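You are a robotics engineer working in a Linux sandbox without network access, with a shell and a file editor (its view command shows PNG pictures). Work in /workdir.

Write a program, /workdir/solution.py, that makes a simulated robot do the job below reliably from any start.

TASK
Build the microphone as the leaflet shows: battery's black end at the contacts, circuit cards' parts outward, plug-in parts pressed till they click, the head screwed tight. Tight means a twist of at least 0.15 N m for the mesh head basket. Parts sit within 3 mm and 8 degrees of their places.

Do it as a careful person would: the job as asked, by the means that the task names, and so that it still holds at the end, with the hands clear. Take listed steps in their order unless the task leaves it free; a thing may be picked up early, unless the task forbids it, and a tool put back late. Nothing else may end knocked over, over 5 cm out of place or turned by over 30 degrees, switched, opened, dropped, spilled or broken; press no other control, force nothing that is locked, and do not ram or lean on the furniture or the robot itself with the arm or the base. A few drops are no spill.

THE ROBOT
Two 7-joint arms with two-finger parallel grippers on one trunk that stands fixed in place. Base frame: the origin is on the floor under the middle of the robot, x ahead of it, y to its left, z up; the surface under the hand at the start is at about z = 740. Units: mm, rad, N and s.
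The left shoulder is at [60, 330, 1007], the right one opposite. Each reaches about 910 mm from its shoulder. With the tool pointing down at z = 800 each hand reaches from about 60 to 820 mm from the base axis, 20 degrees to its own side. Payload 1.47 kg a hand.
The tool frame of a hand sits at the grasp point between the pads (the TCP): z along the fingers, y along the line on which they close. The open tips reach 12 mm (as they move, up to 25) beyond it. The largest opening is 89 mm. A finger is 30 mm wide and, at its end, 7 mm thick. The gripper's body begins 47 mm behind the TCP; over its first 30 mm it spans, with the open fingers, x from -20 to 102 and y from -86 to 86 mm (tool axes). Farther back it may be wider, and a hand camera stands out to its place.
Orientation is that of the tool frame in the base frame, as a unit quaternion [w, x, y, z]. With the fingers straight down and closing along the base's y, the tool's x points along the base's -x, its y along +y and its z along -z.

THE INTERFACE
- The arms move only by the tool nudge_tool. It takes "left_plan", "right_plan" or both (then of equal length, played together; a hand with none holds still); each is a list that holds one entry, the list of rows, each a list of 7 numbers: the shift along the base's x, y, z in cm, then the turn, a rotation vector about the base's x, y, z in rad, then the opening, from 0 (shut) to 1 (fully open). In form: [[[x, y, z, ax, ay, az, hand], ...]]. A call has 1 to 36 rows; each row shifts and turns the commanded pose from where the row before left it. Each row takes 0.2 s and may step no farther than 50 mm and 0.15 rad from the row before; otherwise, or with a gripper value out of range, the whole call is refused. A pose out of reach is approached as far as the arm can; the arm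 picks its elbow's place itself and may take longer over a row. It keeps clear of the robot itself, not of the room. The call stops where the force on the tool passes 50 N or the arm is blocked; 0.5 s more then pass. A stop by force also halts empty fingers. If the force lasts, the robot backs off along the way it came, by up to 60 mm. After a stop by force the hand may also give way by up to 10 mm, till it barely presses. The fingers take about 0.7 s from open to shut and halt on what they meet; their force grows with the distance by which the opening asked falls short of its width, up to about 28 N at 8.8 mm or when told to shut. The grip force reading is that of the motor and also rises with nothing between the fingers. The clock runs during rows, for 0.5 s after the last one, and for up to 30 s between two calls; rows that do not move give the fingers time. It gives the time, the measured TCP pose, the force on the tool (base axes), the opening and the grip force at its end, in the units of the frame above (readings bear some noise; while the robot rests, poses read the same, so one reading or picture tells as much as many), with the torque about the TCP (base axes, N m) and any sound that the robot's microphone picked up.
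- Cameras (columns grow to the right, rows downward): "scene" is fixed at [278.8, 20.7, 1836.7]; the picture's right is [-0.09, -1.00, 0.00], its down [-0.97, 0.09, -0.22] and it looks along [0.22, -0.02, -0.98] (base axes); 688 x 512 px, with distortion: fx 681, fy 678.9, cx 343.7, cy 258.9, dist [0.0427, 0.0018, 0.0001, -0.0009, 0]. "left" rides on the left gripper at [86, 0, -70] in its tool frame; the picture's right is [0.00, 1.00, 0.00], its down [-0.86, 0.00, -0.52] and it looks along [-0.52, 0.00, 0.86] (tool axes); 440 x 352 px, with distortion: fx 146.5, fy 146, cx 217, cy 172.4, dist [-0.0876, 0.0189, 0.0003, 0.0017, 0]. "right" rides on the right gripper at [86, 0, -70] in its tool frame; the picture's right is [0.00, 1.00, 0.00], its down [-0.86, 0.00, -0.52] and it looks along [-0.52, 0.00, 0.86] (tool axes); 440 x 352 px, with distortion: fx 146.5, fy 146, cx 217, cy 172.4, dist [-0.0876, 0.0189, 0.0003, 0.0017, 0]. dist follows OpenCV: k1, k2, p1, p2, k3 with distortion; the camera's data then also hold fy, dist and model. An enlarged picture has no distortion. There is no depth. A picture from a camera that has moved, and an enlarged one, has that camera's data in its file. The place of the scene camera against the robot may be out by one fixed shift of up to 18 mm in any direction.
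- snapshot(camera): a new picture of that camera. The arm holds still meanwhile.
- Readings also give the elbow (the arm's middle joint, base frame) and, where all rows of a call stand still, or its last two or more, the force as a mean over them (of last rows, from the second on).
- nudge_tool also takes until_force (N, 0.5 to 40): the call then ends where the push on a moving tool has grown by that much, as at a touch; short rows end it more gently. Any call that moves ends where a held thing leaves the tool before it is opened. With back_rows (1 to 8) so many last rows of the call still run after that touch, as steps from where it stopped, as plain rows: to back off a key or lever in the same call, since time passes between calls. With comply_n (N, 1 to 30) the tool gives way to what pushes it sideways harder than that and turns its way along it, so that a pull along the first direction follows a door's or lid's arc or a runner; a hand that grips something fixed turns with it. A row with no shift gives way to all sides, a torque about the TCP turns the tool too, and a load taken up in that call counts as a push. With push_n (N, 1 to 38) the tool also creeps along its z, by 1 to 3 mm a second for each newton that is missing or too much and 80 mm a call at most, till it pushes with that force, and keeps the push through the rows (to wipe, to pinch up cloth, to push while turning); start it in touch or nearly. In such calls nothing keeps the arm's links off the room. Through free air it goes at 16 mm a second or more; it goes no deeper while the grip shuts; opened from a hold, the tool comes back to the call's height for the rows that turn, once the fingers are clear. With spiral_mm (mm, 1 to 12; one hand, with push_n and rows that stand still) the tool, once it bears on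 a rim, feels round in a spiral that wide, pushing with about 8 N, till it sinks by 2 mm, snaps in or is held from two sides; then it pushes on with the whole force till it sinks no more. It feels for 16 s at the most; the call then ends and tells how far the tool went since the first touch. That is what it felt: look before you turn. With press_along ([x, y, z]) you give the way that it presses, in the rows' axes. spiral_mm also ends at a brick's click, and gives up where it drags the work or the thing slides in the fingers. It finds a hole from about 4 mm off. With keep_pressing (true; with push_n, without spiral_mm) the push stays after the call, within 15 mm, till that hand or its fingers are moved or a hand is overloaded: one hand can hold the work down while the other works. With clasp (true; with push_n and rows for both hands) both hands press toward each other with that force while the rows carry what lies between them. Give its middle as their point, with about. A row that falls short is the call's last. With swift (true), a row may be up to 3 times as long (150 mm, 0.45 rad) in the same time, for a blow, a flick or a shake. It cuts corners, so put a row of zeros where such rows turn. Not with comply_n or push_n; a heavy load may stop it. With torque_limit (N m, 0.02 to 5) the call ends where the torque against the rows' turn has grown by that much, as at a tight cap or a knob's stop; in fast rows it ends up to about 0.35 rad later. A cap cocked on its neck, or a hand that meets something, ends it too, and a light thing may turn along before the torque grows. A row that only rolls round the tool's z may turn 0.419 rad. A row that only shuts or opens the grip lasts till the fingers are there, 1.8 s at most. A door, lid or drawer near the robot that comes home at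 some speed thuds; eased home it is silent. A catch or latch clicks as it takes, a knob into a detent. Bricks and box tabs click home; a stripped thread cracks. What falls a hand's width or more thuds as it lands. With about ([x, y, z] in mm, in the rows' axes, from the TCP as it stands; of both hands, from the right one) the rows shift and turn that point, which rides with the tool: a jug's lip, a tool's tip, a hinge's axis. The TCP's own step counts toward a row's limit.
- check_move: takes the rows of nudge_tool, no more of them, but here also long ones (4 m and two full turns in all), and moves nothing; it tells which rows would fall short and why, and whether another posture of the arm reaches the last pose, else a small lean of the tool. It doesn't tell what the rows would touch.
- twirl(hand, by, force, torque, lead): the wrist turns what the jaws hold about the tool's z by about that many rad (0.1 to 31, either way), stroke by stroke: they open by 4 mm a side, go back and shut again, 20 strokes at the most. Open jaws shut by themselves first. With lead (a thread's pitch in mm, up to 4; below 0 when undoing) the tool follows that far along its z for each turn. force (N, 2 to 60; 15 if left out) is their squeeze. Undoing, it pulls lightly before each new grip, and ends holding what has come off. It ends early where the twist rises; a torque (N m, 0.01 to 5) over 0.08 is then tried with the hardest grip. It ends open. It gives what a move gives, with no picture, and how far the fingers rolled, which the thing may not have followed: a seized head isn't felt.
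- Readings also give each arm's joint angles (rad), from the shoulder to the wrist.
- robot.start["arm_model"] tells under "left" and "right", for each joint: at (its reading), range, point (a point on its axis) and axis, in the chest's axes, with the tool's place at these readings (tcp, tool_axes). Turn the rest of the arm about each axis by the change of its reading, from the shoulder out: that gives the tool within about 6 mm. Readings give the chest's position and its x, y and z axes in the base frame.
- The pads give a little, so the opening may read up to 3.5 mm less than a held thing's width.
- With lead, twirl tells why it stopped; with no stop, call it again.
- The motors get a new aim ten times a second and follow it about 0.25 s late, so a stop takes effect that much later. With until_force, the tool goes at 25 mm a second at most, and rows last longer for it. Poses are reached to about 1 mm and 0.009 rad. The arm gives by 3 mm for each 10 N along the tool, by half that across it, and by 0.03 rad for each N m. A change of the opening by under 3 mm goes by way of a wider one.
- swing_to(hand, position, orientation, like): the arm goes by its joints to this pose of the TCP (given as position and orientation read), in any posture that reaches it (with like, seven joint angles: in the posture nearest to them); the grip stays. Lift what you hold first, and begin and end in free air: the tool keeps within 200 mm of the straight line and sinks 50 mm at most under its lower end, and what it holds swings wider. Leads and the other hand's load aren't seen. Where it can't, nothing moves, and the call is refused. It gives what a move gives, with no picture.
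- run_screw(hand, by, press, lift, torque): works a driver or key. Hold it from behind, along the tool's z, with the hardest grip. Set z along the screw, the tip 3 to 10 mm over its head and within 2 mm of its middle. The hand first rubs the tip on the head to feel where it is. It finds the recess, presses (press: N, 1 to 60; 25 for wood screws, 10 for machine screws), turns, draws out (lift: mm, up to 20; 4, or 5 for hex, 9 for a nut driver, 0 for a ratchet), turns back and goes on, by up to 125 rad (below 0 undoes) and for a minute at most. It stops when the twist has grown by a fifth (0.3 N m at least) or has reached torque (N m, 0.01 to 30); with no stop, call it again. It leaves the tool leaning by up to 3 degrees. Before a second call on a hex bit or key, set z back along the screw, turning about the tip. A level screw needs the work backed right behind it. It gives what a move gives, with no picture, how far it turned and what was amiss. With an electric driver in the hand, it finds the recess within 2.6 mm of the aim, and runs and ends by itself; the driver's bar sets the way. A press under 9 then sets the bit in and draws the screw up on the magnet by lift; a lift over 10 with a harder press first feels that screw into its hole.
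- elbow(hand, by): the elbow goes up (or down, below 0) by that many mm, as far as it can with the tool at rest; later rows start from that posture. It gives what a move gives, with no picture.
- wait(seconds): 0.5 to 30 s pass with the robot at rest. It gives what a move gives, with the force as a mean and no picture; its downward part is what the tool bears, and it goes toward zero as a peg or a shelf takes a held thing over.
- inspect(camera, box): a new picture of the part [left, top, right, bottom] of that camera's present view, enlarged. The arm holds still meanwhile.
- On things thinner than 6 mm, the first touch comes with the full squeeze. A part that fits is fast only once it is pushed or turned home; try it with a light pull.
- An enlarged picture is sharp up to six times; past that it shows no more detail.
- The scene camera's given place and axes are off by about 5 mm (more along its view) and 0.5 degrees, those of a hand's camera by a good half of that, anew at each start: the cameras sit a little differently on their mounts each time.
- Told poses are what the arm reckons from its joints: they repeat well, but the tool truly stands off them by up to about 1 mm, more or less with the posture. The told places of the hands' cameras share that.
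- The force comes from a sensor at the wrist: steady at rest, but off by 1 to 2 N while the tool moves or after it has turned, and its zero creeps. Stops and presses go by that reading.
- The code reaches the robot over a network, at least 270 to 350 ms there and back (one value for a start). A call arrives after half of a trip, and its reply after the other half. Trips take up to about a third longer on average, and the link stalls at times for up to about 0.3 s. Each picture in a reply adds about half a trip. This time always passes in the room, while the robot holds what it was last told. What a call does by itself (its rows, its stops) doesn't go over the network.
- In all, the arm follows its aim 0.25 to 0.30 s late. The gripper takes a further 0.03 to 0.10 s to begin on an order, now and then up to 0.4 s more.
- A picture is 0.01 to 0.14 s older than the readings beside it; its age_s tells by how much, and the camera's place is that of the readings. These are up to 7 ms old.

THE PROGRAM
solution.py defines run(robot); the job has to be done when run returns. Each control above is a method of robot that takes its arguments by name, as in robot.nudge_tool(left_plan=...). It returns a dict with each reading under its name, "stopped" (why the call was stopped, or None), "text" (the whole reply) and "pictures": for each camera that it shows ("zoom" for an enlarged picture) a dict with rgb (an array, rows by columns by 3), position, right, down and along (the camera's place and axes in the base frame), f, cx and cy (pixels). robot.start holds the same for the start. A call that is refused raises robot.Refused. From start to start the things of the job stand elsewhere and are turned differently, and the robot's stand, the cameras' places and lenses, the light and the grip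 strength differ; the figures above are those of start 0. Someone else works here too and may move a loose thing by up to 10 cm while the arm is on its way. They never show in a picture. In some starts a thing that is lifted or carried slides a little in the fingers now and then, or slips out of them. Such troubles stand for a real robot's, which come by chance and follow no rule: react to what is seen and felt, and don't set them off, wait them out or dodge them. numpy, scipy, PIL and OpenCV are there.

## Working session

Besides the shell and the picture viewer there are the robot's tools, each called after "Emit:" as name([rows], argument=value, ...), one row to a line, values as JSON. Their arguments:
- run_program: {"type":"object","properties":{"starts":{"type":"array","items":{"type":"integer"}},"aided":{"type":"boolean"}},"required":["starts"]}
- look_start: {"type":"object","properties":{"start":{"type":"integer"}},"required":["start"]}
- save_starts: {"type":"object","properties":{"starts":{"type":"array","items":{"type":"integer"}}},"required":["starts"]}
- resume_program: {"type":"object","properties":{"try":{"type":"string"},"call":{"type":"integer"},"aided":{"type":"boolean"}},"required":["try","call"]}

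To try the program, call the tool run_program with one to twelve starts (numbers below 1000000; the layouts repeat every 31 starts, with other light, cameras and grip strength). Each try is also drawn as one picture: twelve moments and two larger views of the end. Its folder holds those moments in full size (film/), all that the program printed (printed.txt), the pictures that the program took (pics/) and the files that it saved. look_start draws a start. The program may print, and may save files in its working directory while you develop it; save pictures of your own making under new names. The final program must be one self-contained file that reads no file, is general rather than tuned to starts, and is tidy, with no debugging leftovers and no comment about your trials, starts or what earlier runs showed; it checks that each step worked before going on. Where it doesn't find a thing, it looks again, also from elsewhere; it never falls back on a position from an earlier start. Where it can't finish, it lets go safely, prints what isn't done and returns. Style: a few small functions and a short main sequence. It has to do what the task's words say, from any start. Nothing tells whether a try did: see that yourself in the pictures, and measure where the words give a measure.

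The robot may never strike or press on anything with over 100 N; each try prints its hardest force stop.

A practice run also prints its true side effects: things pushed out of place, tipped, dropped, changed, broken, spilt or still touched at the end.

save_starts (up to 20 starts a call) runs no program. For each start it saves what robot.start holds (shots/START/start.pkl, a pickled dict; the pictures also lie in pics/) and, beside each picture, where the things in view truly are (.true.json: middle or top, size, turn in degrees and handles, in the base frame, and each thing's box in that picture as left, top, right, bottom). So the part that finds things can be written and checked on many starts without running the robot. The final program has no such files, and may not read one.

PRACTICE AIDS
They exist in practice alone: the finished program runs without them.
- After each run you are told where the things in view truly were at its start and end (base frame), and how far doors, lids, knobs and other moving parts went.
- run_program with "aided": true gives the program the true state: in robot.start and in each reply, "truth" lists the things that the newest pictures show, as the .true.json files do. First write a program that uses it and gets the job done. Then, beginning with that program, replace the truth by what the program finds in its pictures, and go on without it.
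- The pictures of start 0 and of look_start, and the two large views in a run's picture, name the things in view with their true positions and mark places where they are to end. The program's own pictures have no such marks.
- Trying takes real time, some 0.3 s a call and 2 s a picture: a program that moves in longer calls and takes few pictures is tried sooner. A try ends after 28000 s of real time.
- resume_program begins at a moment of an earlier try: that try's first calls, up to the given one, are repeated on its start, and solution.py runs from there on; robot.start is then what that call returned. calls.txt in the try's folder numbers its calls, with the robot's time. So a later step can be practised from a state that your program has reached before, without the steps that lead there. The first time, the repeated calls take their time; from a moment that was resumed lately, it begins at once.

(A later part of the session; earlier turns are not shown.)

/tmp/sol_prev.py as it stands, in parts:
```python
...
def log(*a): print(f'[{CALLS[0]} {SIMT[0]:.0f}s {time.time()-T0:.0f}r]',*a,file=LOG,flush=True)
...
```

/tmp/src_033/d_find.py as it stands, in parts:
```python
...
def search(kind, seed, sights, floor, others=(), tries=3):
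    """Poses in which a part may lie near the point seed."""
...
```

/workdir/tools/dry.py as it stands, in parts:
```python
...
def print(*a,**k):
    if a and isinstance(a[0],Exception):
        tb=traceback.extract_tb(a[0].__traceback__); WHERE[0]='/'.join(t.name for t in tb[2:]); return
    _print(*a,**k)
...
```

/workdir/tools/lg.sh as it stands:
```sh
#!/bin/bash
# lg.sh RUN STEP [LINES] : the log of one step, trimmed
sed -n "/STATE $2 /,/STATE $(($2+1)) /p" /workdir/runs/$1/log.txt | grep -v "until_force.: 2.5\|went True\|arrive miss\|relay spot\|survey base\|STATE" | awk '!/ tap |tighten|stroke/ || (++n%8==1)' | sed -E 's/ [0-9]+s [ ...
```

```bash
cd /workdir; cat src/f_hand.py
```

```text
# Shifts in the tool's frame for a second look, the best first.
ASIDE = [(-80, 0, -10), (-75, 0, -45), (-40, 55, -20), (-40, -55, -20), (-60, 0, -80), (0, 60, -30), (0, -60, -30),
         (50, 0, -30), (0, 0, -60)]


class Space:
    """The room above a floor that some things, given by points on them, leave free."""

    def __init__(self, points, floor):
        self.tree, self.floor = cKDTree(points), floor

    def plus(self, points):
        return Space(np.vstack([self.tree.data, points]), self.floor)

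    def above(self, spheres):
        """The least gap between each set of balls and the mat or table."""
        centres, radii = spheres[..., :3], spheres[..., 3]
        return (centres[..., 2] - radii - self.floor.height(centres, radii + 1)).min(axis=-1)

    def beside(self, spheres, enough=25.0):
        """The least gap between each set of balls and the things, up to enough."""
        centres, radii = spheres[..., :3], spheres[..., 3]
        gaps = np.empty(radii.shape)
        for group in (radii < 10, radii >= 10):
            if group.any():
                reach = radii[group].max() + enough
                gaps[group] = self.tree.query(centres[group], distance_upper_bound=reach)[0] - radii[group]
        return np.minimum(gaps.min(axis=-1), enough)

    def gap(self, spheres, enough=25.0):
        return np.minimum(self.above(spheres), self.beside(spheres, enough))


def carried(poses, spheres):
    """The balls, given in the tool's frame, at each of the tool's poses."""
    poses = np.asarray(poses)
    centres = np.einsum("nij,kj->nki", poses[:, :3, :3], spheres[:, :3]) + poses[:, None, :3, 3]
    return np.concatenate([centres, np.broadcast_to(spheres[:, 3:], (*centres.shape[:2], 1))], axis=2)


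def between(A, B, step):
    """Poses on the straight way from A to B, at most step mm and 0.1 rad apart."""
    change = difference(A, B)
    count = int(np.ceil(max(norm(change[:3]) / step, norm(change[3:]) / 0.1, 1e-6)))
    return [nudged(A, change * k / count) for k in range(1, count + 1)]


def lens_matrix(f, centre):
    return np.array([[f, 0, centre[0]], [0, f, centre[1]], [0, 0, 1]])


def camera_pose(picture):
    axes = np.c_[picture["right"], picture["down"], picture["along"]]
    return pose(picture["position"], Rotation.from_matrix(axes).as_matrix())


class Hand:
    """One arm with its gripper and camera."""

    def __init__(self, robot, name, sounds):
        self.robot, self.name, self.sounds = robot, name, sounds
        self.side = 1 if name == "left" else -1
        self.arm = Linkage(robot.start["arm_model"][name], np.array(robot.start["chest position"]))
        self.lens = robot.start["pictures"][name]
        self.mount = CAMERA
        self.other = self.load = self.grasp = self.width = self.white = None
        self.asked, self.failed_at, self.misses = WIDE, [], 0
        self.note(robot.start)
        self.aim = self.pose

    def note(self, reply):
        w, *xyz = reply[self.name + "_orientation"]
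        self.pose = pose(reply[self.name + "_position"], Rotation.from_quat([*xyz, w]).as_matrix())
        self.joints = np.array(reply[self.name + "_joint angles"])
        self.opening = reply[self.name + "_opening"]
        self.force = np.array(reply[self.name + "_wrist_force"])
        self.torque = np.array(reply[self.name + "_wrist_torque"])
        self.stopped = reply.get("stopped") or ""
        self.listen(reply)
        if self.load:
            self.load.pose = self.pose @ self.grasp
        self.reply = reply #DEV

    def listen(self, reply):
        self.sounds += re.findall("snap|pop", str(reply.get("heard")))
        return reply

    def spans(self, width):
        """Whether the fingers stand as they would on a thing of this width."""
        return max(width - 4.5, 0.9) < self.opening < width + 3

    def glide(self, poses, **options):
        """Moves through these poses; tells whether the last one was reached without a stop."""
        for first in range(0, len(poses), 36):
            chunk, rows = poses[first:first + 36], []
            for A, B in zip([self.aim, *chunk], chunk):
                change = difference(A, B)
                rows.append([*map(float, change[:3] / 10), *map(float, change[3:]), float(self.asked / WIDE)])
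            self.note(self.robot.nudge_tool(**{self.name + "_plan": [rows]}, **options))
            miss = difference(self.pose, chunk[-1])
            self.aim = self.pose if self.stopped or norm(miss[:3]) > 2 or norm(miss[3:]) > 0.02 else chunk[-1]
            if self.load and ("left the tool" in self.stopped or self.opening < max(self.width - 6, 0.9)):
                part, self.load = self.load, None
                part.lost_at, part.pose = part.centre, None
                raise Setback("the %s slipped out of the fingers" % part.kind)
            if self.stopped or norm(miss[:3]) > 8 or norm(miss[3:]) > 0.06:
                log('   short', miss, self.joints) if not self.stopped else 0 #DEV
                return False
        return True

    def line(self, goal, step=25.0, **options):
        return self.glide(between(self.aim, goal, step), **options)

    def arrive(self, goal, point, way):
        """Comes to goal from 8 mm back along way, so that this point of the tool is off by little across it."""
        offset = np.zeros(3)
        for _ in range(4):
            poses = between(self.aim, shifted(goal, offset - 8 * way), 12) + [shifted(goal, offset)]
            if not self.glide(poses, until_force=8):
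                raise Setback("the %s hand did not get to its place: %s" % (self.name, self.stopped))
            miss = place(goal, point) - place(self.pose, point)
            miss -= way * (miss @ way)
            log('   arrive miss', miss) #DEV
            if norm(miss) < 0.35:
                break
            offset += miss

    def push(self, force, **options):
        """Presses straight down."""
        self.glide([self.aim] * 8, push_n=float(force), press_along=[0, 0, -1], **options)
        log('   push', force, options, self.force) #DEV
        self.aim = self.pose

    def grip(self, opening):
        self.asked = float(np.clip(opening, 0, WIDE))
        self.glide([self.aim])

    def balls(self):
        """The hand with what it holds."""
        points = place(self.grasp, self.load.shape.skin[::5, :3]) if self.load else np.zeros((0, 3))
        return np.vstack([hand_balls(self.opening), np.c_[points, np.zeros(len(points))]])

    def bulk(self):
        """Points round the whole arm as it stands, with its hand and its load."""
        points = self.arm.forward(self.joints[None])[1]
        upper_arm = [(*self.arm.shoulder, 150), (*points[0, [0, 3]].mean(axis=0), 80)]
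        return cloud(np.vstack([carried([self.pose], self.balls())[0], self.arm.link_balls(points)[0], upper_arm]))

    def gaps(self, space, q):
        """How much room the arm and its load have in each of these postures."""
        poses, points, _ = self.arm.forward(q)
        spheres = np.concatenate([carried(poses, self.balls()), self.arm.link_balls(points)], axis=1)
        return np.minimum(norm(poses[:, :2, 3] - self.arm.shoulder[:2]) - 150, space.gap(spheres))

    def way_out(self, space, q):
        """The posture near q from which the hand can rise most freely."""
        T = self.arm.forward(q[None])[0][0]
        ways = [-T[:3, 2]] + [turn(Z, yaw)[:3, 0] + 0.2 * Z for yaw in range(0, 360, 45)]
        shifts = np.array([np.zeros(3)] + [distance * way for distance in (30, 65, 110) for way in ways])
        exits, _ = self.arm.solve([shifted(T, shift) for shift in shifts], q)
        tops, _ = self.arm.solve([shifted(T, shift + 150 * Z) for shift in shifts], exits)
        gaps = [self.gaps(space, np.vstack([np.linspace(q, a, 8)[1:], np.linspace(a, b, 10)])).min() for a, b in zip(exits, tops)]
        return exits[np.argmax(np.minimum(gaps, 15) - 0.03 * norm(shifts))]

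    def ways(self, space, ends):
        """Ways in joint space between two postures, as rows of joint angles; the likeliest first."""
        poses = self.arm.forward(ends)[0]
        low = space.above(carried(poses, self.balls()))
        wanted = np.maximum(min(0.6 * norm(poses[0, :3, 3] - poses[1, :3, 3]) - 40, 70 if self.load else 110) - low, 0)

        @functools.cache
        def foot(end, sidestep):
            return self.way_out(space, ends[end]) if sidestep else ends[end]

        @functools.cache
        def raised(end, sidestep, lift):
            T = self.arm.forward(foot(end, sidestep)[None])[0][0]
            inward = unit((self.arm.shoulder - T[:3, 3]) * [1, 1, 0])
            goals = [shifted(T, lift * (Z + share * inward)) for share in (0, 0.3, 0.6, 1)]
            options, ok = self.arm.solve(goals, foot(end, sidestep))
            return [foot(end, sidestep), options[ok.argmax()]]

        lifts = sorted(itertools.product((0, 50, 110, 180, 260), repeat=2), key=lambda pair: np.abs(pair - wanted).sum())
        for detour, sidestep, (first, last) in itertools.product((False, True), (False, True), lifts):
            stops = [ends[0], *raised(0, sidestep, first), *raised(1, sidestep, last)[::-1], ends[1]]
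            if detour:
                stops.insert(3, np.r_[(stops[2][0] + stops[3][0]) / 2, -0.4, 0, 2.0, 0, 1.5, (stops[2][6] + stops[3][6]) / 2])
            yield np.vstack([np.linspace(a, b, int(np.abs((b - a) / [1, 1, 1, 1, 2, 2, 3]).max() / 0.015) + 2)
                             for a, b in zip(stops, stops[1:])])

    def route(self, space, goal):
        """A way to the posture goal with ample room, or else the least cramped one that will do."""
        ends = np.array([self.arm.solve([self.pose], self.joints)[0][0], goal])
        end_gaps, end_places, options = self.gaps(space, ends), self.arm.forward(ends)[0][:, :3, 3], []
        for way in self.ways(space, ends):
            from_ends = norm(self.arm.forward(way)[0][:, None, :3, 3] - end_places)
            least = np.minimum(5, (end_gaps - 3 + 0.03 * from_ends).min(axis=1))
            if np.all(self.gaps(space, way[::5]) >= least[::5]):
                gaps = self.gaps(space, way)
                lack = (np.minimum(18, (np.minimum(end_gaps, 18) - 3 + 0.15 * from_ends).min(axis=1)) - gaps).max()
                if lack <= 0:
                    return way
                options += [(lack + len(way) / 30, way)] * bool(np.all(gaps >= least))
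        if not options:
            raise Setback("no free way for the %s hand" % self.name)
        log('   cramped route', min(o[0] for o in options)) #DEV
        return min(options, key=lambda option: option[0])[1]

    def rows_along(self, space, way, goal):
        """Poses along a way in joint space, from the present aim to goal; the less room, the slower."""
        poses = self.arm.forward(way)[0]
        start, end = difference(poses[0], self.aim), difference(poses[-1], goal)
        poses = [nudged(T, start + share * (end - start)) for T, share in zip(poses, np.linspace(0, 1, len(way)))]
        speeds = np.clip(self.gaps(space, way) / 25, 0.4, 1) ** 2 * (0.75 if self.load else 1.0)
        cost = [max(norm(change[:3]) / 42, norm(change[3:]) / 0.13, np.abs(b - a).max() / 0.16) / speed
                for change, a, b, speed in zip(map(difference, poses, poses[1:]), way, way[1:], speeds)]
        spent = np.r_[0, np.cumsum(cost)]
        marks = np.interp(np.linspace(0, spent[-1], int(spent[-1]) + 2)[1:], spent, np.arange(len(way)))
        return [nudged(poses[k], (mark - k) * difference(poses[k], poses[k + 1]))
                for mark, k in zip(marks, np.minimum(marks.astype(int), len(way) - 2))]

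    def travel(self, space, goal, like=None):
        """Goes round the things to the pose goal, in an easy posture or in one like this."""
        (joints,), (reached,) = self.arm.solve([goal], like)
        space = space.plus(self.other.bulk())
        for _ in range(3 * reached):
            done = self.glide(self.rows_along(space, self.route(space, joints), goal))
            log('   went', done, self.joints, 'wrist off' if np.abs(self.joints - joints)[4:].max() > 0.8 else '') #DEV
            if done:
                return
            if self.stopped and "left the tool" not in self.stopped:
                break
        raise Setback("the %s hand did not get through: %s" % (self.name, self.stopped or "out of reach"))

    def swing(self, goal):
        """Goes by the joints to the pose goal, through free air."""
        x, y, z, w = Rotation.from_matrix(goal[:3, :3]).as_quat()
        self.note(self.robot.swing_to(hand=self.name, position=goal[:3, 3].tolist(), orientation=[w, x, y, z],
                                      like=self.arm.solve([goal])[0][0].tolist()))
        self.aim = self.pose

    def pixels(self, points):
        """Where points show in the camera's plain picture."""
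        local, (k1, k2, *_) = place(inverse(self.pose @ self.mount), points), self.lens["dist"]
        flat = local[..., :2] / np.maximum(local[..., 2:], 1.0)
        off = np.minimum(np.sum(flat ** 2, axis=-1, keepdims=True), 3)
        return np.array([self.lens["cx"], self.lens["cy"]]) + self.lens["f"] * flat * (1 + k1 * off + k2 * off ** 2)

    def zoom(self, middle, half):
        """The enlarged view of a box of the plain picture."""
        size = np.array(self.lens["rgb"].shape[1::-1])
        half = np.minimum(half * size / size[1], size / 2)
        middle = np.clip(middle, half, size - half)
        corners = [int(round(v)) for v in (*(middle - half), *(middle + half))]
        picture = self.listen(self.robot.inspect(camera=self.name, box=corners))["pictures"]["zoom"]
        self.pose = pose(self.pose[:3, 3], camera_pose(picture)[:3, :3] @ CAMERA[:3, :3].T)
        view = View(picture["rgb"], self.pose @ self.mount, picture["f"], (picture["cx"], picture["cy"]), self.pose,
                    self.opening)
        if self.load:
            view.blockers.append((self.load.shape, self.pose @ self.grasp))
        return view

    def view(self, points, margin=10.0):
        """An enlarged view that shows these points."""
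        uv = self.pixels(np.vstack([points + margin * way for way in (X, -X, Y, -Y)]))
        low, high = uv.min(axis=0), uv.max(axis=0)
        return self.zoom((low + high) / 2, max(29.0, *((high - low) / [2.5, 2])))

    def two_views(self, space, stand, *point_sets):
        """Views of each set of points, first from beside a stand and then from the stand itself."""
        options = np.array([stand.pose @ pose(shift) for shift in ASIDE] + [stand.pose])
        postures, ok = self.arm.solve(options, stand.joints)
        spheres = np.vstack([self.balls(), finger_balls(stand.opening)])
        free = np.flatnonzero(ok[:-1] & (space.gap(carried(options[:-1], spheres)) > 14))
        views = []
        for k in (*free[:1], -1):
            self.travel(space, options[k], postures[k])
            if not self.load and self.asked != stand.opening:
                self.grip(stand.opening)
            views.append([self.view(points) for points in point_sets])
        return list(zip(*views))

    def overview(self, low, high):
        """The table between two corners (x, y) as seen from here, pieced together from enlarged views."""
        eye, scale = (self.pose @ self.mount)[:3, 3], 1.6
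        camera, f = pose(eye, -np.array([Y, X, Z])), scale * (eye[2] - TABLE)
        centre, size = scale * (high - eye[:2])[::-1], (scale * (high - low)).astype(int)[::-1]

        def laid(view):
            warp = lens_matrix(f, centre) @ camera[:3, :3].T @ view.camera[:3, :3]
            warp = warp @ np.linalg.inv(lens_matrix(view.f, view.centre))
            whole = cv2.warpPerspective(np.ones(view.rgb.shape[:2], np.float32), warp, size) > 0.999
            return cv2.warpPerspective(view.rgb, warp, size).astype(np.float32), whole

        uv = self.pixels(np.array([(x, y, TABLE) for x, y in itertools.product(*np.linspace(low, high, 30).T)]))
        uv = np.clip(uv, 0, self.lens["rgb"].shape[1::-1])
        span = np.ptp(uv, axis=0)
        counts = np.ceil(span / [80, 63]).astype(int)
        plain = self.zoom(np.zeros(2), np.inf)
        wide, _ = laid(plain)
        canvas = wide.copy()
        for cell in itertools.product(*map(range, counts)):
            middle = uv.min(axis=0) + (np.array(cell) + 0.5) * span / counts
            if np.any(np.all(np.abs(uv - middle) < span / counts / 2, axis=1)):
                tile, whole = laid(self.zoom(middle, 35.0))
                lit = whole & (wide[..., 1] > 0.8 * np.median(wide[whole, 1]))
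                canvas[whole] = tile[whole] * np.median((wide[lit] + 1) / (tile[lit] + 1))
        view = View(np.minimum(canvas, 255).astype(np.uint8), camera, f, centre, self.pose, self.opening)
        view.blockers = plain.blockers
        return view
```

```bash
cd /workdir; cat runs/034_start48/printed.txt; grep -n "SETBACK\|=====\|across " runs/034_start48/log.txt | cut -c1-130 | head -70; W=200 tools/lg.sh 034_start48 2 30
```

```text
the fingers did not get round the mute cap
no free way for the left hand
no free way for the left hand
no free way for the left hand
the deck slipped out of the fingers
done 15 calls 808 sim 1724.5 real 2384 cpu 384
18:[87 102s 386r] ===== battery right 1.1 26.4 [ 0.   -9.69 10.76] lean 15 slope 15 46.4
32:[108 186s 445r] across 72 4.3 [-227.74  131.14  122.63]
34:[111 196s 458r]    base across [ 1.33  0.14 -0.93  0.06 -0.14  0.2 ] [  0.61 662.58]
46:[125 219s 490r] ===== rubber ring left 1.1 43.7 [0. 0. 4.] lean 0 slope 1 63.7
59:[146 270s 536r] across 88 5.7 [ -45.98 -258.96  122.17]
61:[149 276s 543r]    base across [-0.7   1.43  0.73  0.05 -0.11  0.11] [  0.72 211.88]
87:[171 350s 690r] ===== mute cap right 7.2 14.8 [4.97 1.75 7.4 ] lean 90 slope 29 27.8
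96:[183 404s 739r] SETBACK the fingers did not get round the mute cap
101:[183 404s 789r] ===== mute cap right 8.6 14.8 [-8.35  2.96  7.4 ] lean 90 slope 51 27.8
110:[195 454s 837r] ===== relay mute cap 3.1 slope 39
115:[200 472s 865r] ===== mute cap right 2.8 17.8 [ 0.   -3.38 10.63] lean 45 slope 45 37.8
127:[219 505s 909r] across 19 8.9 [-355.68  205.21   88.23]
150:[239 556s 998r] ===== gain knob left 1.7 25.3 [0.   4.3  5.39] lean 15 slope 14 45.3
162:[258 599s 1050r] across 88 6.0 [161.78 -58.81  80.44]
164:[261 606s 1061r]    base across [-1.44  0.46  0.18  0.01 -0.13 -0.06] [ 0.63 97.34]
176:[273 629s 1091r] ===== battery cover right 0.5 40.6 [0. 0. 5.] lean 0 slope 2 60.6
188:[293 669s 1130r] across 98 4.1 [-262.72    1.68  122.78]
190:[296 680s 1142r]    base across [ 3.04 -0.36 -0.12  0.19  0.37 -0.03] [  0.43 867.83]
204:[311 708s 1175r] ===== frame left 1.2 16 [ 2.7  -0.   61.92] lean 15 slope 15 36
216:[332 765s 1255r] across 91 1.6 [  -0.29 -263.54  121.03]
218:[335 771s 1268r]    base across [-1.26 -0.78  0.89 -0.38  0.31  0.21] [  0.78 582.69]
237:[354 805s 1339r] ===== card left 1.0 2 [ 5.05 -0.   54.68] lean 15 slope 15 22
249:[373 844s 1389r] across 179 0.9 [  -0.08 -185.75   39.98]
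251:[376 850s 1398r]    base across [-2.22  0.08 -0.13 -0.15  0.03  0.06] [   0.68 1245.12]
272:[399 886s 1455r] ===== card left 1.0 2 [-5.05  0.   54.68] lean 15 slope 15 22
283:[417 918s 1494r] across 185 2.4 [  0.   185.76  39.93]
285:[420 924s 1502r]    base across [-1.33  0.21 -0.31 -0.23 -0.06 -0.03] [  0.58 896.06]
297:[434 946s 1538r] ===== tube right 0.4 48 [ 0.  0. 26.] lean 0 slope 0 68
311:[457 998s 1601r] across 114 2.4 [-283.65    0.27   60.34]
313:[460 1008s 1616r]    base across [ 1.58 -0.41 -0.67 -0.36  0.32 -0.05] [   0.58 1068.9 ]
326:[475 1037s 1662r] ===== deck left 1.0 43 [ 0.   -1.42  6.46] lean 15 slope 15 63
335:[489 1082s 1694r] SETBACK the deck slipped out of the fingers
340:[527 1096s 1754r] ===== deck left 1.0 43 [1.   1.   6.46] lean 15 slope 15 63
351:[545 1167s 1802r] across 166 3.9 [ -49.22 -279.45   59.89]
353:[548 1174s 1810r]    base across [-0.55  0.58  1.11 -0.11  0.04  0.18] [  0.67 545.37]
364:[560 1197s 1837r] ===== saddle left 0.8 13 [ 0.  -0.  17.5] lean 0 slope 0 33
377:[580 1232s 1872r] across 192 3.8 [   0.26 -186.01   38.72]
379:[583 1239s 1879r]    base across [-0.78  1.18 -0.62 -0.25  0.15  0.02] [  0.66 451.82]
391:[595 1261s 1905r] ===== capsule left 3.1 29.9 [ 0.   3.  25.1] lean 90 slope 0 49.9
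404:[616 1303s 1947r] across 292 3.1 [161.23 -92.92  38.38]
406:[619 1312s 1957r]    base across [-0.88  0.75  0.04 -0.2  -0.21 -0.49] [  0.84 227.66]
421:[634 1339s 1996r] ===== brass ring right 2.5 51.6 [0. 0. 2.] lean 0 slope 0 71.6
432:[652 1382s 2033r] across 128 4.5 [104.43 136.94  80.26]
434:[655 1391s 2042r]    base across [ 0.72  1.14 -0.34  0.04 -0.44  0.09] [   0.6  1224.67]
447:[670 1417s 2069r] ===== basket right 0.2 50.8 [ 0.  0. 20.] lean 0 slope 0 70.8
458:[689 1457s 2105r] across 138 3.0 [-185.82    0.65   39.65]
460:[692 1465s 2113r]    base across [ 0.02 -0.52 -0.77  0.03  0.05 -0.23] [  0.55 737.68]
501:[768 1637s 2315r] ===== pop filter right 1.3 7.6 [-4.06 11.15 64.13] lean 45 slope 45 27.6
512:[788 1680s 2349r] across 90 2.1 [-259.07   45.04  122.28]
514:[791 1688s 2355r]    base across [ 1.32 -1.12 -1.01  0.3   0.25 -0.29] [  0.68 516.42]
[171] examine mute cap ['1435/0.63', '1619/0.64'] 9 sup 0.74 (762.5,-395.9,747.5) yaw 93.0 z(0.999,0.053,-0.00) [ 1.1 -0.87 -1.22 -0.29 -0.37 -178.99]
[171] ===== mute cap right 7.2 14.8 [4.97 1.75 7.4 ] lean 90 slope 29 27.8
[176] examine mute cap ['1626/0.69', '1626/0.69'] 9 sup 0.81 (762.5,-395.5,748.8) yaw 119.3 z(0.999,0.049,0.00) [ 0.03 0.4 1.28 -0.15 -0.2 -0.22]
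[181] at part [0.36 0.57 3.04] [-1.7 0.7 2.9]
[183] SETBACK the fingers did not get round the mute cap
[183] ===== mute cap right 8.6 14.8 [-8.35 2.96 7.4 ] lean 90 slope 51 27.8
[187] examine mute cap ['1774/0.79', '1774/0.79'] 9 sup 0.78 (762.4,-395.5,748.7) yaw 143.3 z(0.999,0.053,-0.01) [-0.06 0.07 -0.09 0.53 0.55 0.22]
[190] at part [-0.37 -0.29 0.19] [-1.1 -0.5 0.6]
[195] hold [0.44 0.78 0.9 ] 1.0 15.6 [ 4.03 0.52 0.05 -2.02 10.24 0.9 ]
[195] ===== relay mute cap 3.1 slope 39
[197] hold [0.93 0.93 0.93] 1.0 15.6 [ 0.02 0.04 -0.03 -0.06 -0.09 -0.03]
[198]  {'until_force': 4} {'stopped': 'row 7 (right hand): touch
[198] set down mute cap 2.714846633023626 (460.6,120.7,760.4) yaw 136.8 z(0.498,-0.867,-0.00)
[200] ===== mute cap right 2.8 17.8 [ 0. -3.38 10.63] lean 45 slope 45 37.8
[205] examine mute cap ['1567/0.86', '1567/0.86'] 9 sup 0.88 (457.6,119.1,757.3) yaw -149.8 z(0.503,-0.864,0.00) [-3.01 -1.61 -0.27 0.01 0.01 0.28]
[209] at part [-0.03 0.96 -0.79] [ 0. 0.3 -0.2]
[213] hold [0.91 0.91 0.9 ] 1.0 18.0 [ 0.03 -0.01 -0.08 0. 0.67 0.02]
[219] refit base [0.58 0.67] [-1.08 -0.59 0.93 0.44 0.13 -0.13] [-0.05 0.49 0.84] (486.7,-129.4,749.8) yaw -4.9 z(0.003,-0.005,1.00)
[219] across 19 8.9 [-355.68 205.21 88.23]
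[221]  {} {'left hand out of reach, approached as far as the arm can': 'row 5 (row 5: joint 1, 2 at its end (1 is at the shoulder); short by 36.0 mm and 0.017 rad)'}
[221] short [ -5.03 2.86 -35.73 -0.01 0.01 -0.01] [ 3.06 2.05 -1.65 2.86 1.33 1.13 -2.82]
[221] went False [ 3.06 2.05 -1.65 2.86 1.33 1.13 -2.82] wrist off
[222] hold [0.94 0.94 0.95] 1.0 18.0 [ 0.31 0.03 0.23 -0.09 0.3 0.04]
[223]  {} {'left hand out of reach, approached as far as the arm can': "row 7 (row 7: the arm would meet the robot's body; short by 12.0 mm and 0.035 rad)"}
[223] short [-110.01 447.67 -39.34 0.96 0.34 -2.58] [ 2.64 1.55 -2.21 2.57 0.69 1.06 -2.79]
[223] went False [ 2.64 1.55 -2.21 2.57 0.69 1.06 -2.79] wrist off
[231] tap 1 height -5.9 [ 0.34 -0.66] [-0.1 0.3 -0.2]
[232] touch: left 0.4 of 7.0 [ 0. -0.1 2.8]
[233]  {'until_force': 3} {'stopped': 'row 3 (right hand): touch
[234] push 7 {} [-0.4 0. 7.8]
```

```bash
cd /workdir; cat /tmp/taps.py | head -30; python3 - <<'E'
import glob,re,collections
for grp in (['027','028','029','030'],['033'],['034']):
    D=collections.defaultdict(list)
    for g in grp:
      for f in sorted(glob.glob('runs/%s*/log.txt'%g)):
        kind=None;n=0
        for l in open(f):
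            if '=====' in l and 'relay' not in l and 'hand over' not in l and 'put away' not in l:
                kind=re.search(r'===== (.*?) (left|right)',l); kind=kind and kind.group(1)
            m=re.search(r' tap (\d+) ',l)
            if m: n=int(m.group(1))
            if 'touch: left' in l and n: D[kind].append(n); n=0
    print(grp)
    for k,v in D.items(): print('  ',k,v)
E
```

```text
import re,glob,sys
import numpy as np
kinds=sys.argv[1].split(','); 
for f in sorted(glob.glob('runs/02[4789]*/log.txt')+glob.glob('runs/03*/log.txt')):
    cur=None; taps=[]; hold=''; ho=''
    for l in open(f):
        m=re.search(r'===== (\D+?) (left|right) \S+ (\S+) .*lean (\d+)',l)
        if m: cur=m.group(1); w=m.group(3); ho=''; lean=m.group(4)
        if 'hand over [' in l and '=====' in l: ho='HO'; w=re.findall(r"'([\d.]+) slope",l)[-1]
        m=re.search(r'\] hold (hidden|[\d.]+)',l)
        if m: hold=m.group(1)
        m=re.search(r'tap (\d+) height (\S+) \[\s*(\S+)\s+(\S+)\s*\]',l)
        if m: taps.append([float(x) for x in m.groups()])
        m=re.search(r'refit base.*yaw (\S+)',l)
        if m: yaw=np.radians(float(m.group(1))); taps=[]
        if 'pushed:' in l and cur in kinds and taps:
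            t=np.array(taps); R=np.array([[np.cos(yaw),np.sin(yaw)],[-np.sin(yaw),np.cos(yaw)]]); xy=t[:,2:]@R.T
            ok=t[-1,1]<min(t[:,1].max()-2.9,-2.9) or t[-1,1]<-5
            near=np.abs(xy[:-1,0]-xy[-1,0]).min() if len(t)>1 else 9
            if len(t)>int(sys.argv[2]): print(f[5:-8],cur,'w',w,ho,'hold',hold,'n',len(t),'OK' if ok else 'FAIL','last',xy[-1].round(1),'h %.1f rim %.1f'%(t[-1,1],t[:,1].max()),'nearest miss dx %.2f'%near,'xr',xy[:,0].min().round(1),xy[:,0].max().round(1))
            else: print('(%s %s%s)'%(w,ho,'' if ok else 'F'),end='')
            taps=[]
['027', '028', '029', '030']
   card [6, 1, 3, 2, 1, 1, 1, 1, 2, 1, 1, 1, 1, 25, 1, 1, 1, 1, 1, 1, 1, 1, 2, 1, 10, 1, 1, 1, 2, 3, 1, 1, 1, 2, 11, 1, 1, 1, 25, 25, 25, 25, 1, 1, 1, 1, 1, 1, 1, 1, 2, 1, 15, 12, 11, 25, 25, 25]
   battery [1, 1, 1, 1, 1, 8, 1, 1, 1, 1, 8, 4, 1, 1, 1, 5, 1, 4]
   rubber ring [1, 1, 1, 12, 1, 1, 1, 1, 1, 1, 1, 2, 1, 1, 3, 5, 1, 10]
   mute cap [1, 1, 1, 1, 8, 1, 1, 1, 1, 1, 6, 1, 2, 1, 1, 4, 1, 1]
   gain knob [1, 1, 1, 1, 1, 1, 1, 1, 15, 1, 1, 1, 2, 3, 1, 1, 1, 2]
   battery cover [2, 1, 21, 2, 1, 19, 25, 1, 5, 5, 3, 5, 1, 1, 1, 1, 1, 8]
   frame [15, 1, 2, 1, 2, 1, 1, 2, 10, 6, 5, 7, 23, 5, 16, 1, 1, 1, 1, 1, 1]
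   tube [1, 1, 1, 1, 1, 1, 1, 1, 1, 1, 1, 1, 1, 1, 1]
   deck [1, 1, 1, 25, 1, 1, 1, 1, 1, 3, 1, 1, 1, 1, 1]
   saddle [1, 1, 1, 2, 1, 1, 1, 1, 4, 1, 1, 1, 1, 1, 1]
   capsule [2, 11, 3, 2, 1, 3, 5, 1, 5, 5, 5, 1, 13, 1, 25, 25, 1, 1, 1]
   brass ring [1, 1, 1, 1, 1, 1, 7, 1, 1, 1, 1]
   pop filter [6, 1, 1, 1, 1, 1, 25, 1, 1, 1, 1, 25]
['033']
   battery [1, 25, 25, 2, 7, 1, 1]
   rubber ring [2, 1, 1, 1, 1, 7]
   mute cap [1, 3, 1, 1, 6, 6]
   gain knob [1, 1, 1, 1, 1, 1]
   battery cover [2, 2, 1, 1, 1, 1]
   frame [1, 1, 4, 3, 1, 4]
   card [1, 1, 1, 9, 1, 1, 2, 1, 1, 2, 1, 1]
   tube [1, 1, 1, 1, 1, 1]
   deck [1, 25, 25, 25, 1, 1, 1, 1, 11]
   saddle [1, 1, 1, 1, 1, 5]
   capsule [1, 1, 23, 1, 3, 1, 4]
   brass ring [1, 1, 1, 1, 1, 1]
   pop filter [15, 1, 25, 7, 1, 1]
['034']
   battery [1, 12, 1, 9, 2, 2]
   rubber ring [1, 3, 1, 1, 1, 1]
   mute cap [1, 1, 1, 1, 1, 1]
   gain knob [1, 1, 2, 1, 1, 1]
   battery cover [1, 1, 1, 1, 17, 2]
   frame [1, 1, 10, 1, 1, 3]
   card [3, 1, 1, 3, 1, 1, 1, 13, 6, 1, 5, 1]
   tube [1, 1, 1, 1, 1, 1]
   deck [3, 1, 2, 4, 2, 1]
   saddle [1, 1, 1, 1, 1, 1]
   capsule [1, 1, 1, 1, 1, 1]
   brass ring [1, 1, 1, 1, 1, 1]
   pop filter [1, 6, 25, 2, 1, 1]
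```

```bash
cd /workdir; cat src/e_arm.py src/g_plan.py
```

```text
# ---------------------------------------------------------------- the arms

DOWN = pose(rotation=np.diag([-1.0, 1.0, -1.0]))
CAMERA = pose((86.2, 0, -70), np.array([[0, 1, 0], [-0.856, 0, -0.517], [-0.517, 0, 0.856]]).T)
WIDE = 88.8


def tip(opening):
    """How far the finger tips reach beyond the grasp point."""
    return np.sqrt(55 ** 2 - (opening / 2 - 8.5) ** 2) - 30


def balls(xs, ys, zs, radius):
    return [(*centre, radius) for centre in itertools.product(xs, ys, zs)]


def finger_balls(opening):
    """The fingers and their links as rows of centre and radius, in the tool's frame."""
    half, end = opening / 2, tip(opening)
    knuckle = np.array([np.interp(opening, (0, 53, WIDE), v) for v in ((52, 70, 81), (-45, -52, -67))])
    rows = balls(np.linspace(-13, 13, 7), [half + 3.2], end - np.array([3.2, 9]), 3.2)
    rows += balls((-13, 13), [half + 3.2], end - np.linspace(14, 37, 6), 3.2)
    rows += balls([0], [half + 6.5], end - np.linspace(15, 35, 4), 6.5)
    rows += balls((-7, 7), [half + 12], [end - 46], 8)
    for share in (0.33, 0.66, 1):
        y, z = (1 - share) * np.array([half + 12, end - 46]) + share * knuckle
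        rows.append((0, y, z, 9))
    return np.vstack([rows, np.array(rows) * [1, -1, 1, 1]])


BODY_BALLS = np.array(balls((-12, 3, 19), np.linspace(-41, 41, 6), [-59], 13) + balls([3], (-26, 0, 26), (-80, -105), 31)
                      + balls([0], (-15, 15), [-135], 39) + balls([0], [0], (-170, -200, -230), 40)
                      + balls([-44], [0], (-92, -110), 22) + [(91, 0, -82, 26), (65, 0, -106, 14)])


def hand_balls(opening):
    return np.vstack([finger_balls(opening), BODY_BALLS])


def cloud(spheres):
    """Points all round these balls."""
    ways = unit(np.array(list(itertools.product((-1, 0, 1), repeat=3))))
    return np.unique((spheres[:, None, :3] + spheres[:, None, 3:] * ways).reshape(-1, 3), axis=0)


@functools.cache
def hand_shape(opening):
    """What of a hand shows in its own camera."""
    half, end = opening / 2, tip(opening)
    pads = [box(34, 8.5, end - 42, end + 1, y=side * (half + 3.4)) for side in (-1, 1)]
    ribs = [box(30, 30, -50, end - 35, y=side * (half + 16)) for side in (-1, 1)]
    ribs += [box(18, 9, end - 42, end - 7, y=side * (half + 10)) for side in (-1, 1)]
    return Shape(*[Piece("black", corners) for corners in pads + ribs + [box(56, 108, -70, -46, x=4)]])


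def finger_shape(opening):
    """The pads and their plates, true to size."""
    def plate(width, radius, y0, y1, z0, z1):
        ends = [wheel(2 * radius, y0, y1, z1 - radius, side * (width / 2 - radius)) for side in (-1, 1)]
        return np.vstack([*ends, box(width, abs(y1 - y0), z0, z0 + 1, y=(y0 + y1) / 2)])

    half, end = opening / 2, tip(opening)
    return Shape(*[Piece("black", corners) for side in (-1, 1) for corners in (
        plate(29, 1.2, side * half, side * (half + 2), end - 37.9, end - 0.75),
        plate(31.8, 3, side * (half + 2), side * (half + 6.9), end - 39, end))])


class Linkage:
    """An arm's joints."""
    EASY = np.array([0, 0.2, 0, 1.7, 0, 1.1, 0])

    def __init__(self, model, chest):
        self.at, self.axes = np.array(model["at"]), unit(np.array(model["axis"]))
        self.points = np.array(model["point"]) + chest
        self.tool = pose(np.array(model["tcp"]) + chest, Rotation.from_matrix(np.array(model["tool_axes"]).T).as_matrix())
        self.low, self.high = np.array(model["range"]).T + [[0.14], [-0.14]]
        self.low[3], self.low[6], self.high[6] = 0.68, self.low[6] + 0.22, self.high[6] - 0.22
        self.shoulder = self.points[0]

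    def forward(self, q):
        """For rows of joint angles: the tool's poses, and the joints' points and axes."""
        T, points, axes = np.tile(np.eye(4), (len(q), 1, 1)), [], []
        for point, axis, change in zip(self.points, self.axes, (q - self.at).T):
            points.append(T[:, :3, :3] @ point + T[:, :3, 3])
            axes.append(T[:, :3, :3] @ axis)
            step = np.tile(np.eye(4), (len(q), 1, 1))
            step[:, :3, :3] = Rotation.from_rotvec(change[:, None] * axis).as_matrix()
            step[:, :3, 3] = point - step[:, :3, :3] @ point
            T = T @ step
        return T @ self.tool, np.stack(points, axis=1), np.stack(axes, axis=1)

    def solve(self, goals, near=None):
        """Easy joint angles for these poses, sought from the given ones if any, and which of them get there."""
        goals = np.asarray(goals)
        if near is None:
            out = goals[:, :3, 3] - 200 * goals[:, :3, 2] - self.shoulder
            q = np.tile(self.EASY, (len(goals), 1))
            q[:, 0] = np.arctan2(out[:, 1], out[:, 0]) * self.axes[0, 2]
        else:
            q = np.broadcast_to(near, (len(goals), 7)).copy()
        for count in range(45):
            T, points, axes = self.forward(q)
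            twist = Rotation.from_matrix(goals[:, :3, :3] @ T[:, :3, :3].transpose(0, 2, 1)).as_rotvec()
            error = np.c_[(goals[:, :3, 3] - T[:, :3, 3]) / 300, twist]
            J = np.concatenate([np.cross(axes, T[:, None, :3, 3] - points) / 300, axes], axis=2).transpose(0, 2, 1)
            if near is None and count == 0:
                q[:, 6] += np.sum(twist * axes[:, 6], axis=1)
                continue
            ease = -0.3 * q * [0, 0, 1, 0, 0.3, 0, 0] * (count <= 25)
            J = J * np.where(((q <= self.low) | (q >= self.high)) & (count % 3 > 0), 0.05, 1)[:, None]
            rest = (error - (J @ ease[..., None])[..., 0])[..., None]
            step = ease + (J.transpose(0, 2, 1) @ np.linalg.solve(J @ J.transpose(0, 2, 1) + 0.002 * np.eye(6), rest))[..., 0]
            q += step * np.minimum(1, 0.5 / np.abs(step).max(axis=1, initial=1e-9))[:, None]
            if near is None and count < 25:
                q[:, 6] = (q[:, 6] + np.pi) % (2 * np.pi) - np.pi
            q = np.clip(q, self.low, self.high)
            if norm(error).max() < 1e-3 and np.abs(step).max() < 0.01:
                break
        return q, norm(error) < 0.004

    def strain(self, q):
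        """How near to their limits these postures are: 0 when easy, about 1 at a limit."""
        gap = np.minimum(q - self.low, self.high - q)
        return (np.clip(1 - gap / 0.45, 0, 1) ** 2).sum(axis=-1)

    def link_balls(self, points):
        """Balls along the forearm and wrist, for rows of joint points."""
        elbow, wrist = points[:, 3], points[:, 5]
        centres = np.stack([wrist + share * (elbow - wrist) for share in (0, 0.15, 0.3, 0.5, 0.7, 1)], axis=1)
        return np.concatenate([centres, np.full((*centres.shape[:2], 1), 66.0)], axis=2)




# ---------------------------------------------------------------- choosing a grip

# Grips that differ only in where the pads lie: the tool's poses in the part's frame, how poorly
# each holds, and the part's width there.
Grips = namedtuple("Grips", "poses costs width")
# A place for the tool, with the arm's joints and the fingers' opening there.
Stand = namedtuple("Stand", "pose joints opening")
Plan = namedtuple("Plan", "cost hand grip width stand")


def likenesses(kind):
    """The turns that leave a part as it is."""
    count = PARTS[kind].turns or 24
    turns = [turn(Z, 360 * k / count) for k in range(count)]
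    if kind in REVERSIBLE:
        turns += [T @ pose(2 * SHAPES[kind].centre) @ turn(X, 180) for T in turns]
    return np.array(turns)


def nearest_likeness(kind, T, reference):
    """The pose that looks like T and is turned least from reference."""
    options = T @ likenesses(kind)
    T = options[np.einsum("nij,ij->n", options[:, :3, :3], reference[:3, :3]).argmax()]
    return T if PARTS[kind].turns else T @ turn(Z, heading(T[:3, :3].T @ reference[:3, 0]))


def pad_cost(patch, forward, aside, end, weight, middle):
    """How poorly a pad holds this patch when it points forward and its end lies there; the weight acts at middle."""
    inward = np.c_[(end - patch) @ forward, 16 - np.abs((patch - end) @ aside), 36 - (end - patch) @ forward].min(axis=1)
    held = patch[inward > 0]
    if len(held) < 2 or inward.max() < 2.9:
        return np.inf
    spread = np.sqrt(held.var(axis=0).sum()) + 1
    lever = norm(held.mean(axis=0) - middle)
    off_middle = (held.mean(axis=0) - end) @ aside
    return (2.5 / spread) ** 2 + (5.5 / inward.max()) ** 2 + weight * lever / spread / 5 + (off_middle / 12) ** 2


@functools.cache
def grips(kind):
    """The ways to hold a part, by pinch and lean of the tool."""
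    part, tree, found = PARTS[kind], cKDTree(SHAPES[kind].points), []
    for pinch, lean in itertools.product(part.pinches, range(-165, 181, 15)):
        patch = np.array(list(itertools.product(*[np.linspace(a, b, int((b - a) / 1.5) + 1) for a, b in pinch[2:]])))
        forward, aside = turn(X, lean)[1:3, 1:3] @ [0, -1], turn(X, lean)[1:3, 1]
        spheres, span = hand_balls(pinch.width + 0.8), max(8, np.ptp(patch @ aside) / 2 - 6)
        ends = [((patch @ forward).min() + depth) * forward + ((patch @ aside).mean() + offset) * aside
                for depth in (3, 4, 5, 6, 7.5, 9, 12, 16, 22, 30, 38, 46) for offset in np.linspace(-span, span, 5)]
        middle = place(inverse(pinch.frame), part.middle * Z)[1:]
        costs = np.array([pad_cost(patch, forward, aside, end, part.weight, middle) for end in ends])
        spots = np.array([pinch.frame @ pose((0, *(end - tip(pinch.width) * forward))) for end in ends])[costs < 8]
        for side in (1, -1) if part.turns == 1 else (1,):
            poses = spots @ (turn(X, lean) @ turn(Z, 90 * side) @ DOWN)
            gaps = tree.query(carried(poses, spheres)[..., :3], distance_upper_bound=50)[0] - spheres[:, 3]
            fine = (gaps.min(axis=1) > -0.2) & (gaps[:, -len(BODY_BALLS):].min(axis=1) > 6)
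            if fine.any():
                from_foot = (norm(place_all(poses, tip(pinch.width) * Z)) / 105) ** 3
                found.append(Grips(poses[fine], (costs[costs < 8] + from_foot + 0.25 * slopes(poses) ** 2)[fine], pinch.width))
    return found


def corner_grips():
    """Grips on a card's faces that leave the other corner of its top free."""
    poses = [turn(Z, flip) @ pose((4.5, 0, 53 + lean / 8)) @ turn(Y, lean) @ pose((16, 0, tip(2))) @ turn(Z, roll) @ DOWN
             for flip, lean, roll in itertools.product((0, 180), (0, 20, 40, 60, 75), (0, 180))]
    return [Grips(T[None], np.ones(1), 2) for T in poses]


def slopes(poses):
    """How far the tool leans from straight down, in rad."""
    return np.arccos(np.clip(-poses[:, 2, 2], -1, 1))


def room_costs(space, poses, width, opening, slack=0.0):
    """How cramped a hand is at each of these poses, shut and open, and on its way back from there."""
    fingers = carried(poses, np.vstack([finger_balls(width), finger_balls(opening)]))
    body = carried(poses, BODY_BALLS)
    costs, low = np.full(len(poses), np.inf), space.above(fingers)
    clear = (low > 0.3 - slack) & (space.above(body) > 8 - 2 * slack)
    if clear.any():
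        back = np.c_[-poses[clear, :3, 2], np.zeros(clear.sum())][:, None]
        near = np.minimum(space.beside(fingers[clear], 6), space.beside(fingers[clear, 1::2] + 25 * back, 6))
        wide = np.min([space.beside(body[clear] + way, 20) for way in (0, 50 * back, 100 * back, [0, 0, 45, 0])], axis=0)
        cost = 2 * (1 - near / 6) ** 2 + 2 * (1 - wide / 20) ** 2 + 2 * np.clip(1 - low[clear] / 3, 0, 1) ** 2
        costs[clear] = np.where((near > 0.3 - slack) & (wide > 5 - 2 * slack), cost, np.inf)
    return costs


def reach_costs(hand, space, poses, lift, back=0.0):
    """How strained the arm is at each of these poses and when raised and drawn back from there; and its joints."""
    costs, joints = np.full(len(poses), np.inf), np.zeros((len(poses), 7))
    tried = np.flatnonzero((norm(place_all(poses, -150 * Z) - hand.arm.shoulder) < 800) & (slopes(poses) < 1.85))
    tried = tried[space.gap(carried(poses[tried] @ pose(-15 * Z), BODY_BALLS[::3]), 1) > -10]
    if len(tried):
        joints[tried], ok = hand.arm.solve(poses[tried])
        tried = tried[ok]
    if len(tried):
        raised, ok = hand.arm.solve(pose(lift * Z) @ poses[tried] @ pose(-back * Z), joints[tried])
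        links = hand.arm.link_balls(hand.arm.forward(joints[tried])[1])
        gap = np.minimum(space.gap(links), norm(links[..., :3] - hand.other.arm.shoulder).min(axis=1) - 250)
        strain = hand.arm.strain(joints[tried]) + hand.arm.strain(raised) / 2
        across = (np.maximum(-hand.side * poses[tried, 1, 3], 0) / 350) ** 2
        costs[tried] = np.where(ok & (gap > 5), strain + across + 1 - gap / 25 + 0.4 * slopes(poses[tried]) ** 2, np.inf)
    for T in hand.failed_at:
        costs += 3 * ((norm(poses[:, :3, 3] - T[:3, 3]) < 60) & (np.einsum("nij,ij->n", poses[:, :3, :3], T[:3, :3]) > 2.8))
    return costs, joints


def place_all(poses, point):
    return poses[:, :3, :3] @ point + poses[:, :3, 3]


class Site:
    """Where a hand is to take or put a part: the poses that the part may have there, and the room round it."""

    def __init__(self, space, poses, lift, back, openings, costs=0.0):
        self.space, self.poses, self.retreat, self.openings = space, np.asarray(poses), (lift, back), openings
        self.costs, self.slack = costs, 0.0

    def reach(self, hand, families):
        """For each family of grips (row) and pose of the part (column) the cost of reaching there."""
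        middles = np.array([family.poses[family.costs.argmin()] for family in families])
        costs, _ = reach_costs(hand, self.space, (self.poses[None] @ middles[:, None]).reshape(-1, 4, 4), *self.retreat)
        return costs.reshape(len(families), -1) + self.costs

    def room(self, family, reach):
        """For each grip of a family the least cost here, and the tool's pose and the opening for it."""
        order = np.argsort(reach)[:np.isfinite(reach).sum()]
        openings = [min(family.width + extra, WIDE) for extra in self.openings]
        for columns in np.array_split(order, -(-len(order) // 8))[:12]:
            poses = self.poses[columns][None] @ family.poses[:, None]
            costs = np.stack([room_costs(self.space, poses.reshape(-1, 4, 4), family.width, opening, self.slack)
                              .reshape(poses.shape[:2]) + reach[columns] + 0.7 * k for k, opening in enumerate(openings)], axis=2)
            if np.isfinite(costs).any():
                break
        column, opening = np.unravel_index(costs.reshape(len(poses), -1).argmin(axis=1), costs.shape[1:])
        return costs.min(axis=(1, 2)), poses[np.arange(len(poses)), column], np.array(openings)[opening]

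    def stand(self, hand, T, opening):
        reach, joints = reach_costs(hand, self.space, T[None], *self.retreat)
        return Stand(T, joints[0], opening) if np.isfinite(reach[0]) else None


def reachable(hand, families, sites):
    """The families with which this hand reaches all sites, each with its costs of reaching them."""
    entries = [(family,) for family in families]
    for site in sites:
        rows = site.reach(hand, [entry[0] for entry in entries]) if entries else []
        entries = [(*entry, row) for entry, row in zip(entries, rows) if np.isfinite(row).any()]
    return entries


def best_plan(hands, families, *sites):
    """The hand and grip that serve these sites best, with its stand at the first; None if there is none."""
    ranked = [(family.costs.min() + sum(row.min() for row in rows), hand, family, rows)
              for hand in hands for family, *rows in reachable(hand, families, sites)]
    best, enough = None, np.inf
    for bound, hand, family, rows in sorted(ranked, key=lambda entry: entry[0]):
        if bound >= enough:
            break
        totals, rooms = family.costs, []
        for site, row in zip(sites, rows):
            if np.isfinite(totals).any():
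                rooms.append(site.room(family, row))
                totals = totals + rooms[-1][0]
        for k in np.argsort(totals)[:3]:
            if totals[k] < (best.cost if best else np.inf):
                stands = [site.stand(hand, poses[k], openings[k]) for site, (_, poses, openings) in zip(sites, rooms)]
                if all(stands):
                    best = Plan(totals[k], hand, family.poses[k], family.width, stands[0])
                    enough = bound + 0.4 * (best.cost - bound) - 0.1
    return best


def onward_costs(hands, families, here, there):
    """For each pose of the site here, about what it costs to bring the part from it to the site there."""
    best = np.full(len(here.poses), np.inf)
    for hand in hands:
        for family, second, first in reachable(hand, families, (there, here)):
            costs, columns = family.costs + there.room(family, second)[0], np.flatnonzero(np.isfinite(first))
            poses = (here.poses[columns][None] @ family.poses[np.isfinite(costs), None]).reshape(-1, 4, 4)
            low = here.space.above(carried(poses, hand_balls(family.width))).reshape(-1, len(columns))
            costs = np.where(low > 0.5, costs[np.isfinite(costs), None] + 2 * np.clip(1 - low / 3, 0, 1) ** 2, np.inf)
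            best[columns] = np.minimum(best[columns], first[columns] + costs.min(axis=0, initial=np.inf))
    return best


def all_plans(hand, families, site):
    """The best plan of each family with which this hand serves a site."""
    return list(filter(None, [best_plan([hand], [family], site) for family, _ in reachable(hand, families, [site])]))


def meeting(space, *plans):
    """The easiest place in the air for two hands to hold one part: its cost, and the plans with their stands there."""
    poses = np.array([pose((x, y, 970)) @ turn(Z, yaw)
                      for x, y, yaw in itertools.product((420, 520), (-70, 70), range(0, 360, 15))])
    costs, joints = zip(*[reach_costs(plan.hand, space, poses @ plan.grip, 0, 70) for plan in plans])
    links = [plan.hand.arm.link_balls(plan.hand.arm.forward(q)[1]) for plan, q in zip(plans, joints)]
    bodies = [carried(poses @ plan.grip, BODY_BALLS) for plan in plans]
    gaps = np.min([(norm(a[:, :, None, :3] - b[:, None, :, :3]) - a[:, :, None, 3] - b[:, None, :, 3]).min(axis=(1, 2))
                   for a, b in (links, (links[0], bodies[1]), (links[1], bodies[0]))], axis=0)
    costs = np.where(gaps > 40, sum(costs) + 60 / gaps, np.inf)
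    k = costs.argmin()
    return costs[k], [plan._replace(stand=Stand(poses[k] @ plan.grip, q[k], plan.width + 10)) for plan, q in zip(plans, joints)]


def best_pass(space, givings, takings):
    """The best way to pass a part between two such plans: the first with its whole cost, and both as they meet."""
    pairs = []
    for giving in givings:
        beside = Space(place(giving.grip, cloud(hand_balls(giving.width + 4))), Floor(pose(-1000 * Z)))
        pairs += [(giving.cost + taking.cost + room_costs(beside, taking.grip[None], taking.width, taking.width + 10, -3.5)[0],
                   giving, taking) for taking in takings]
    options = []
    for cost, giving, taking in sorted(pairs, key=lambda pair: pair[0])[:8]:
        extra, met = meeting(space, giving, taking)
        options += [(giving._replace(cost=cost + extra), met)] * bool(np.isfinite(cost + extra))
    return min(options, key=lambda option: option[0].cost, default=(None, None))


def wobble(kind, T):
    """How easily a part that rests at T, on a floor at height 0, tips over."""
    corners = place(T, SHAPES[kind].corners)
    _, footprint, _ = cv2.minAreaRect(corners[corners[:, 2] < 1.5, :2].astype(np.float32))
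    return (place(T, PARTS[kind].middle * Z)[2] / (min(footprint) + 1)) ** 2
```

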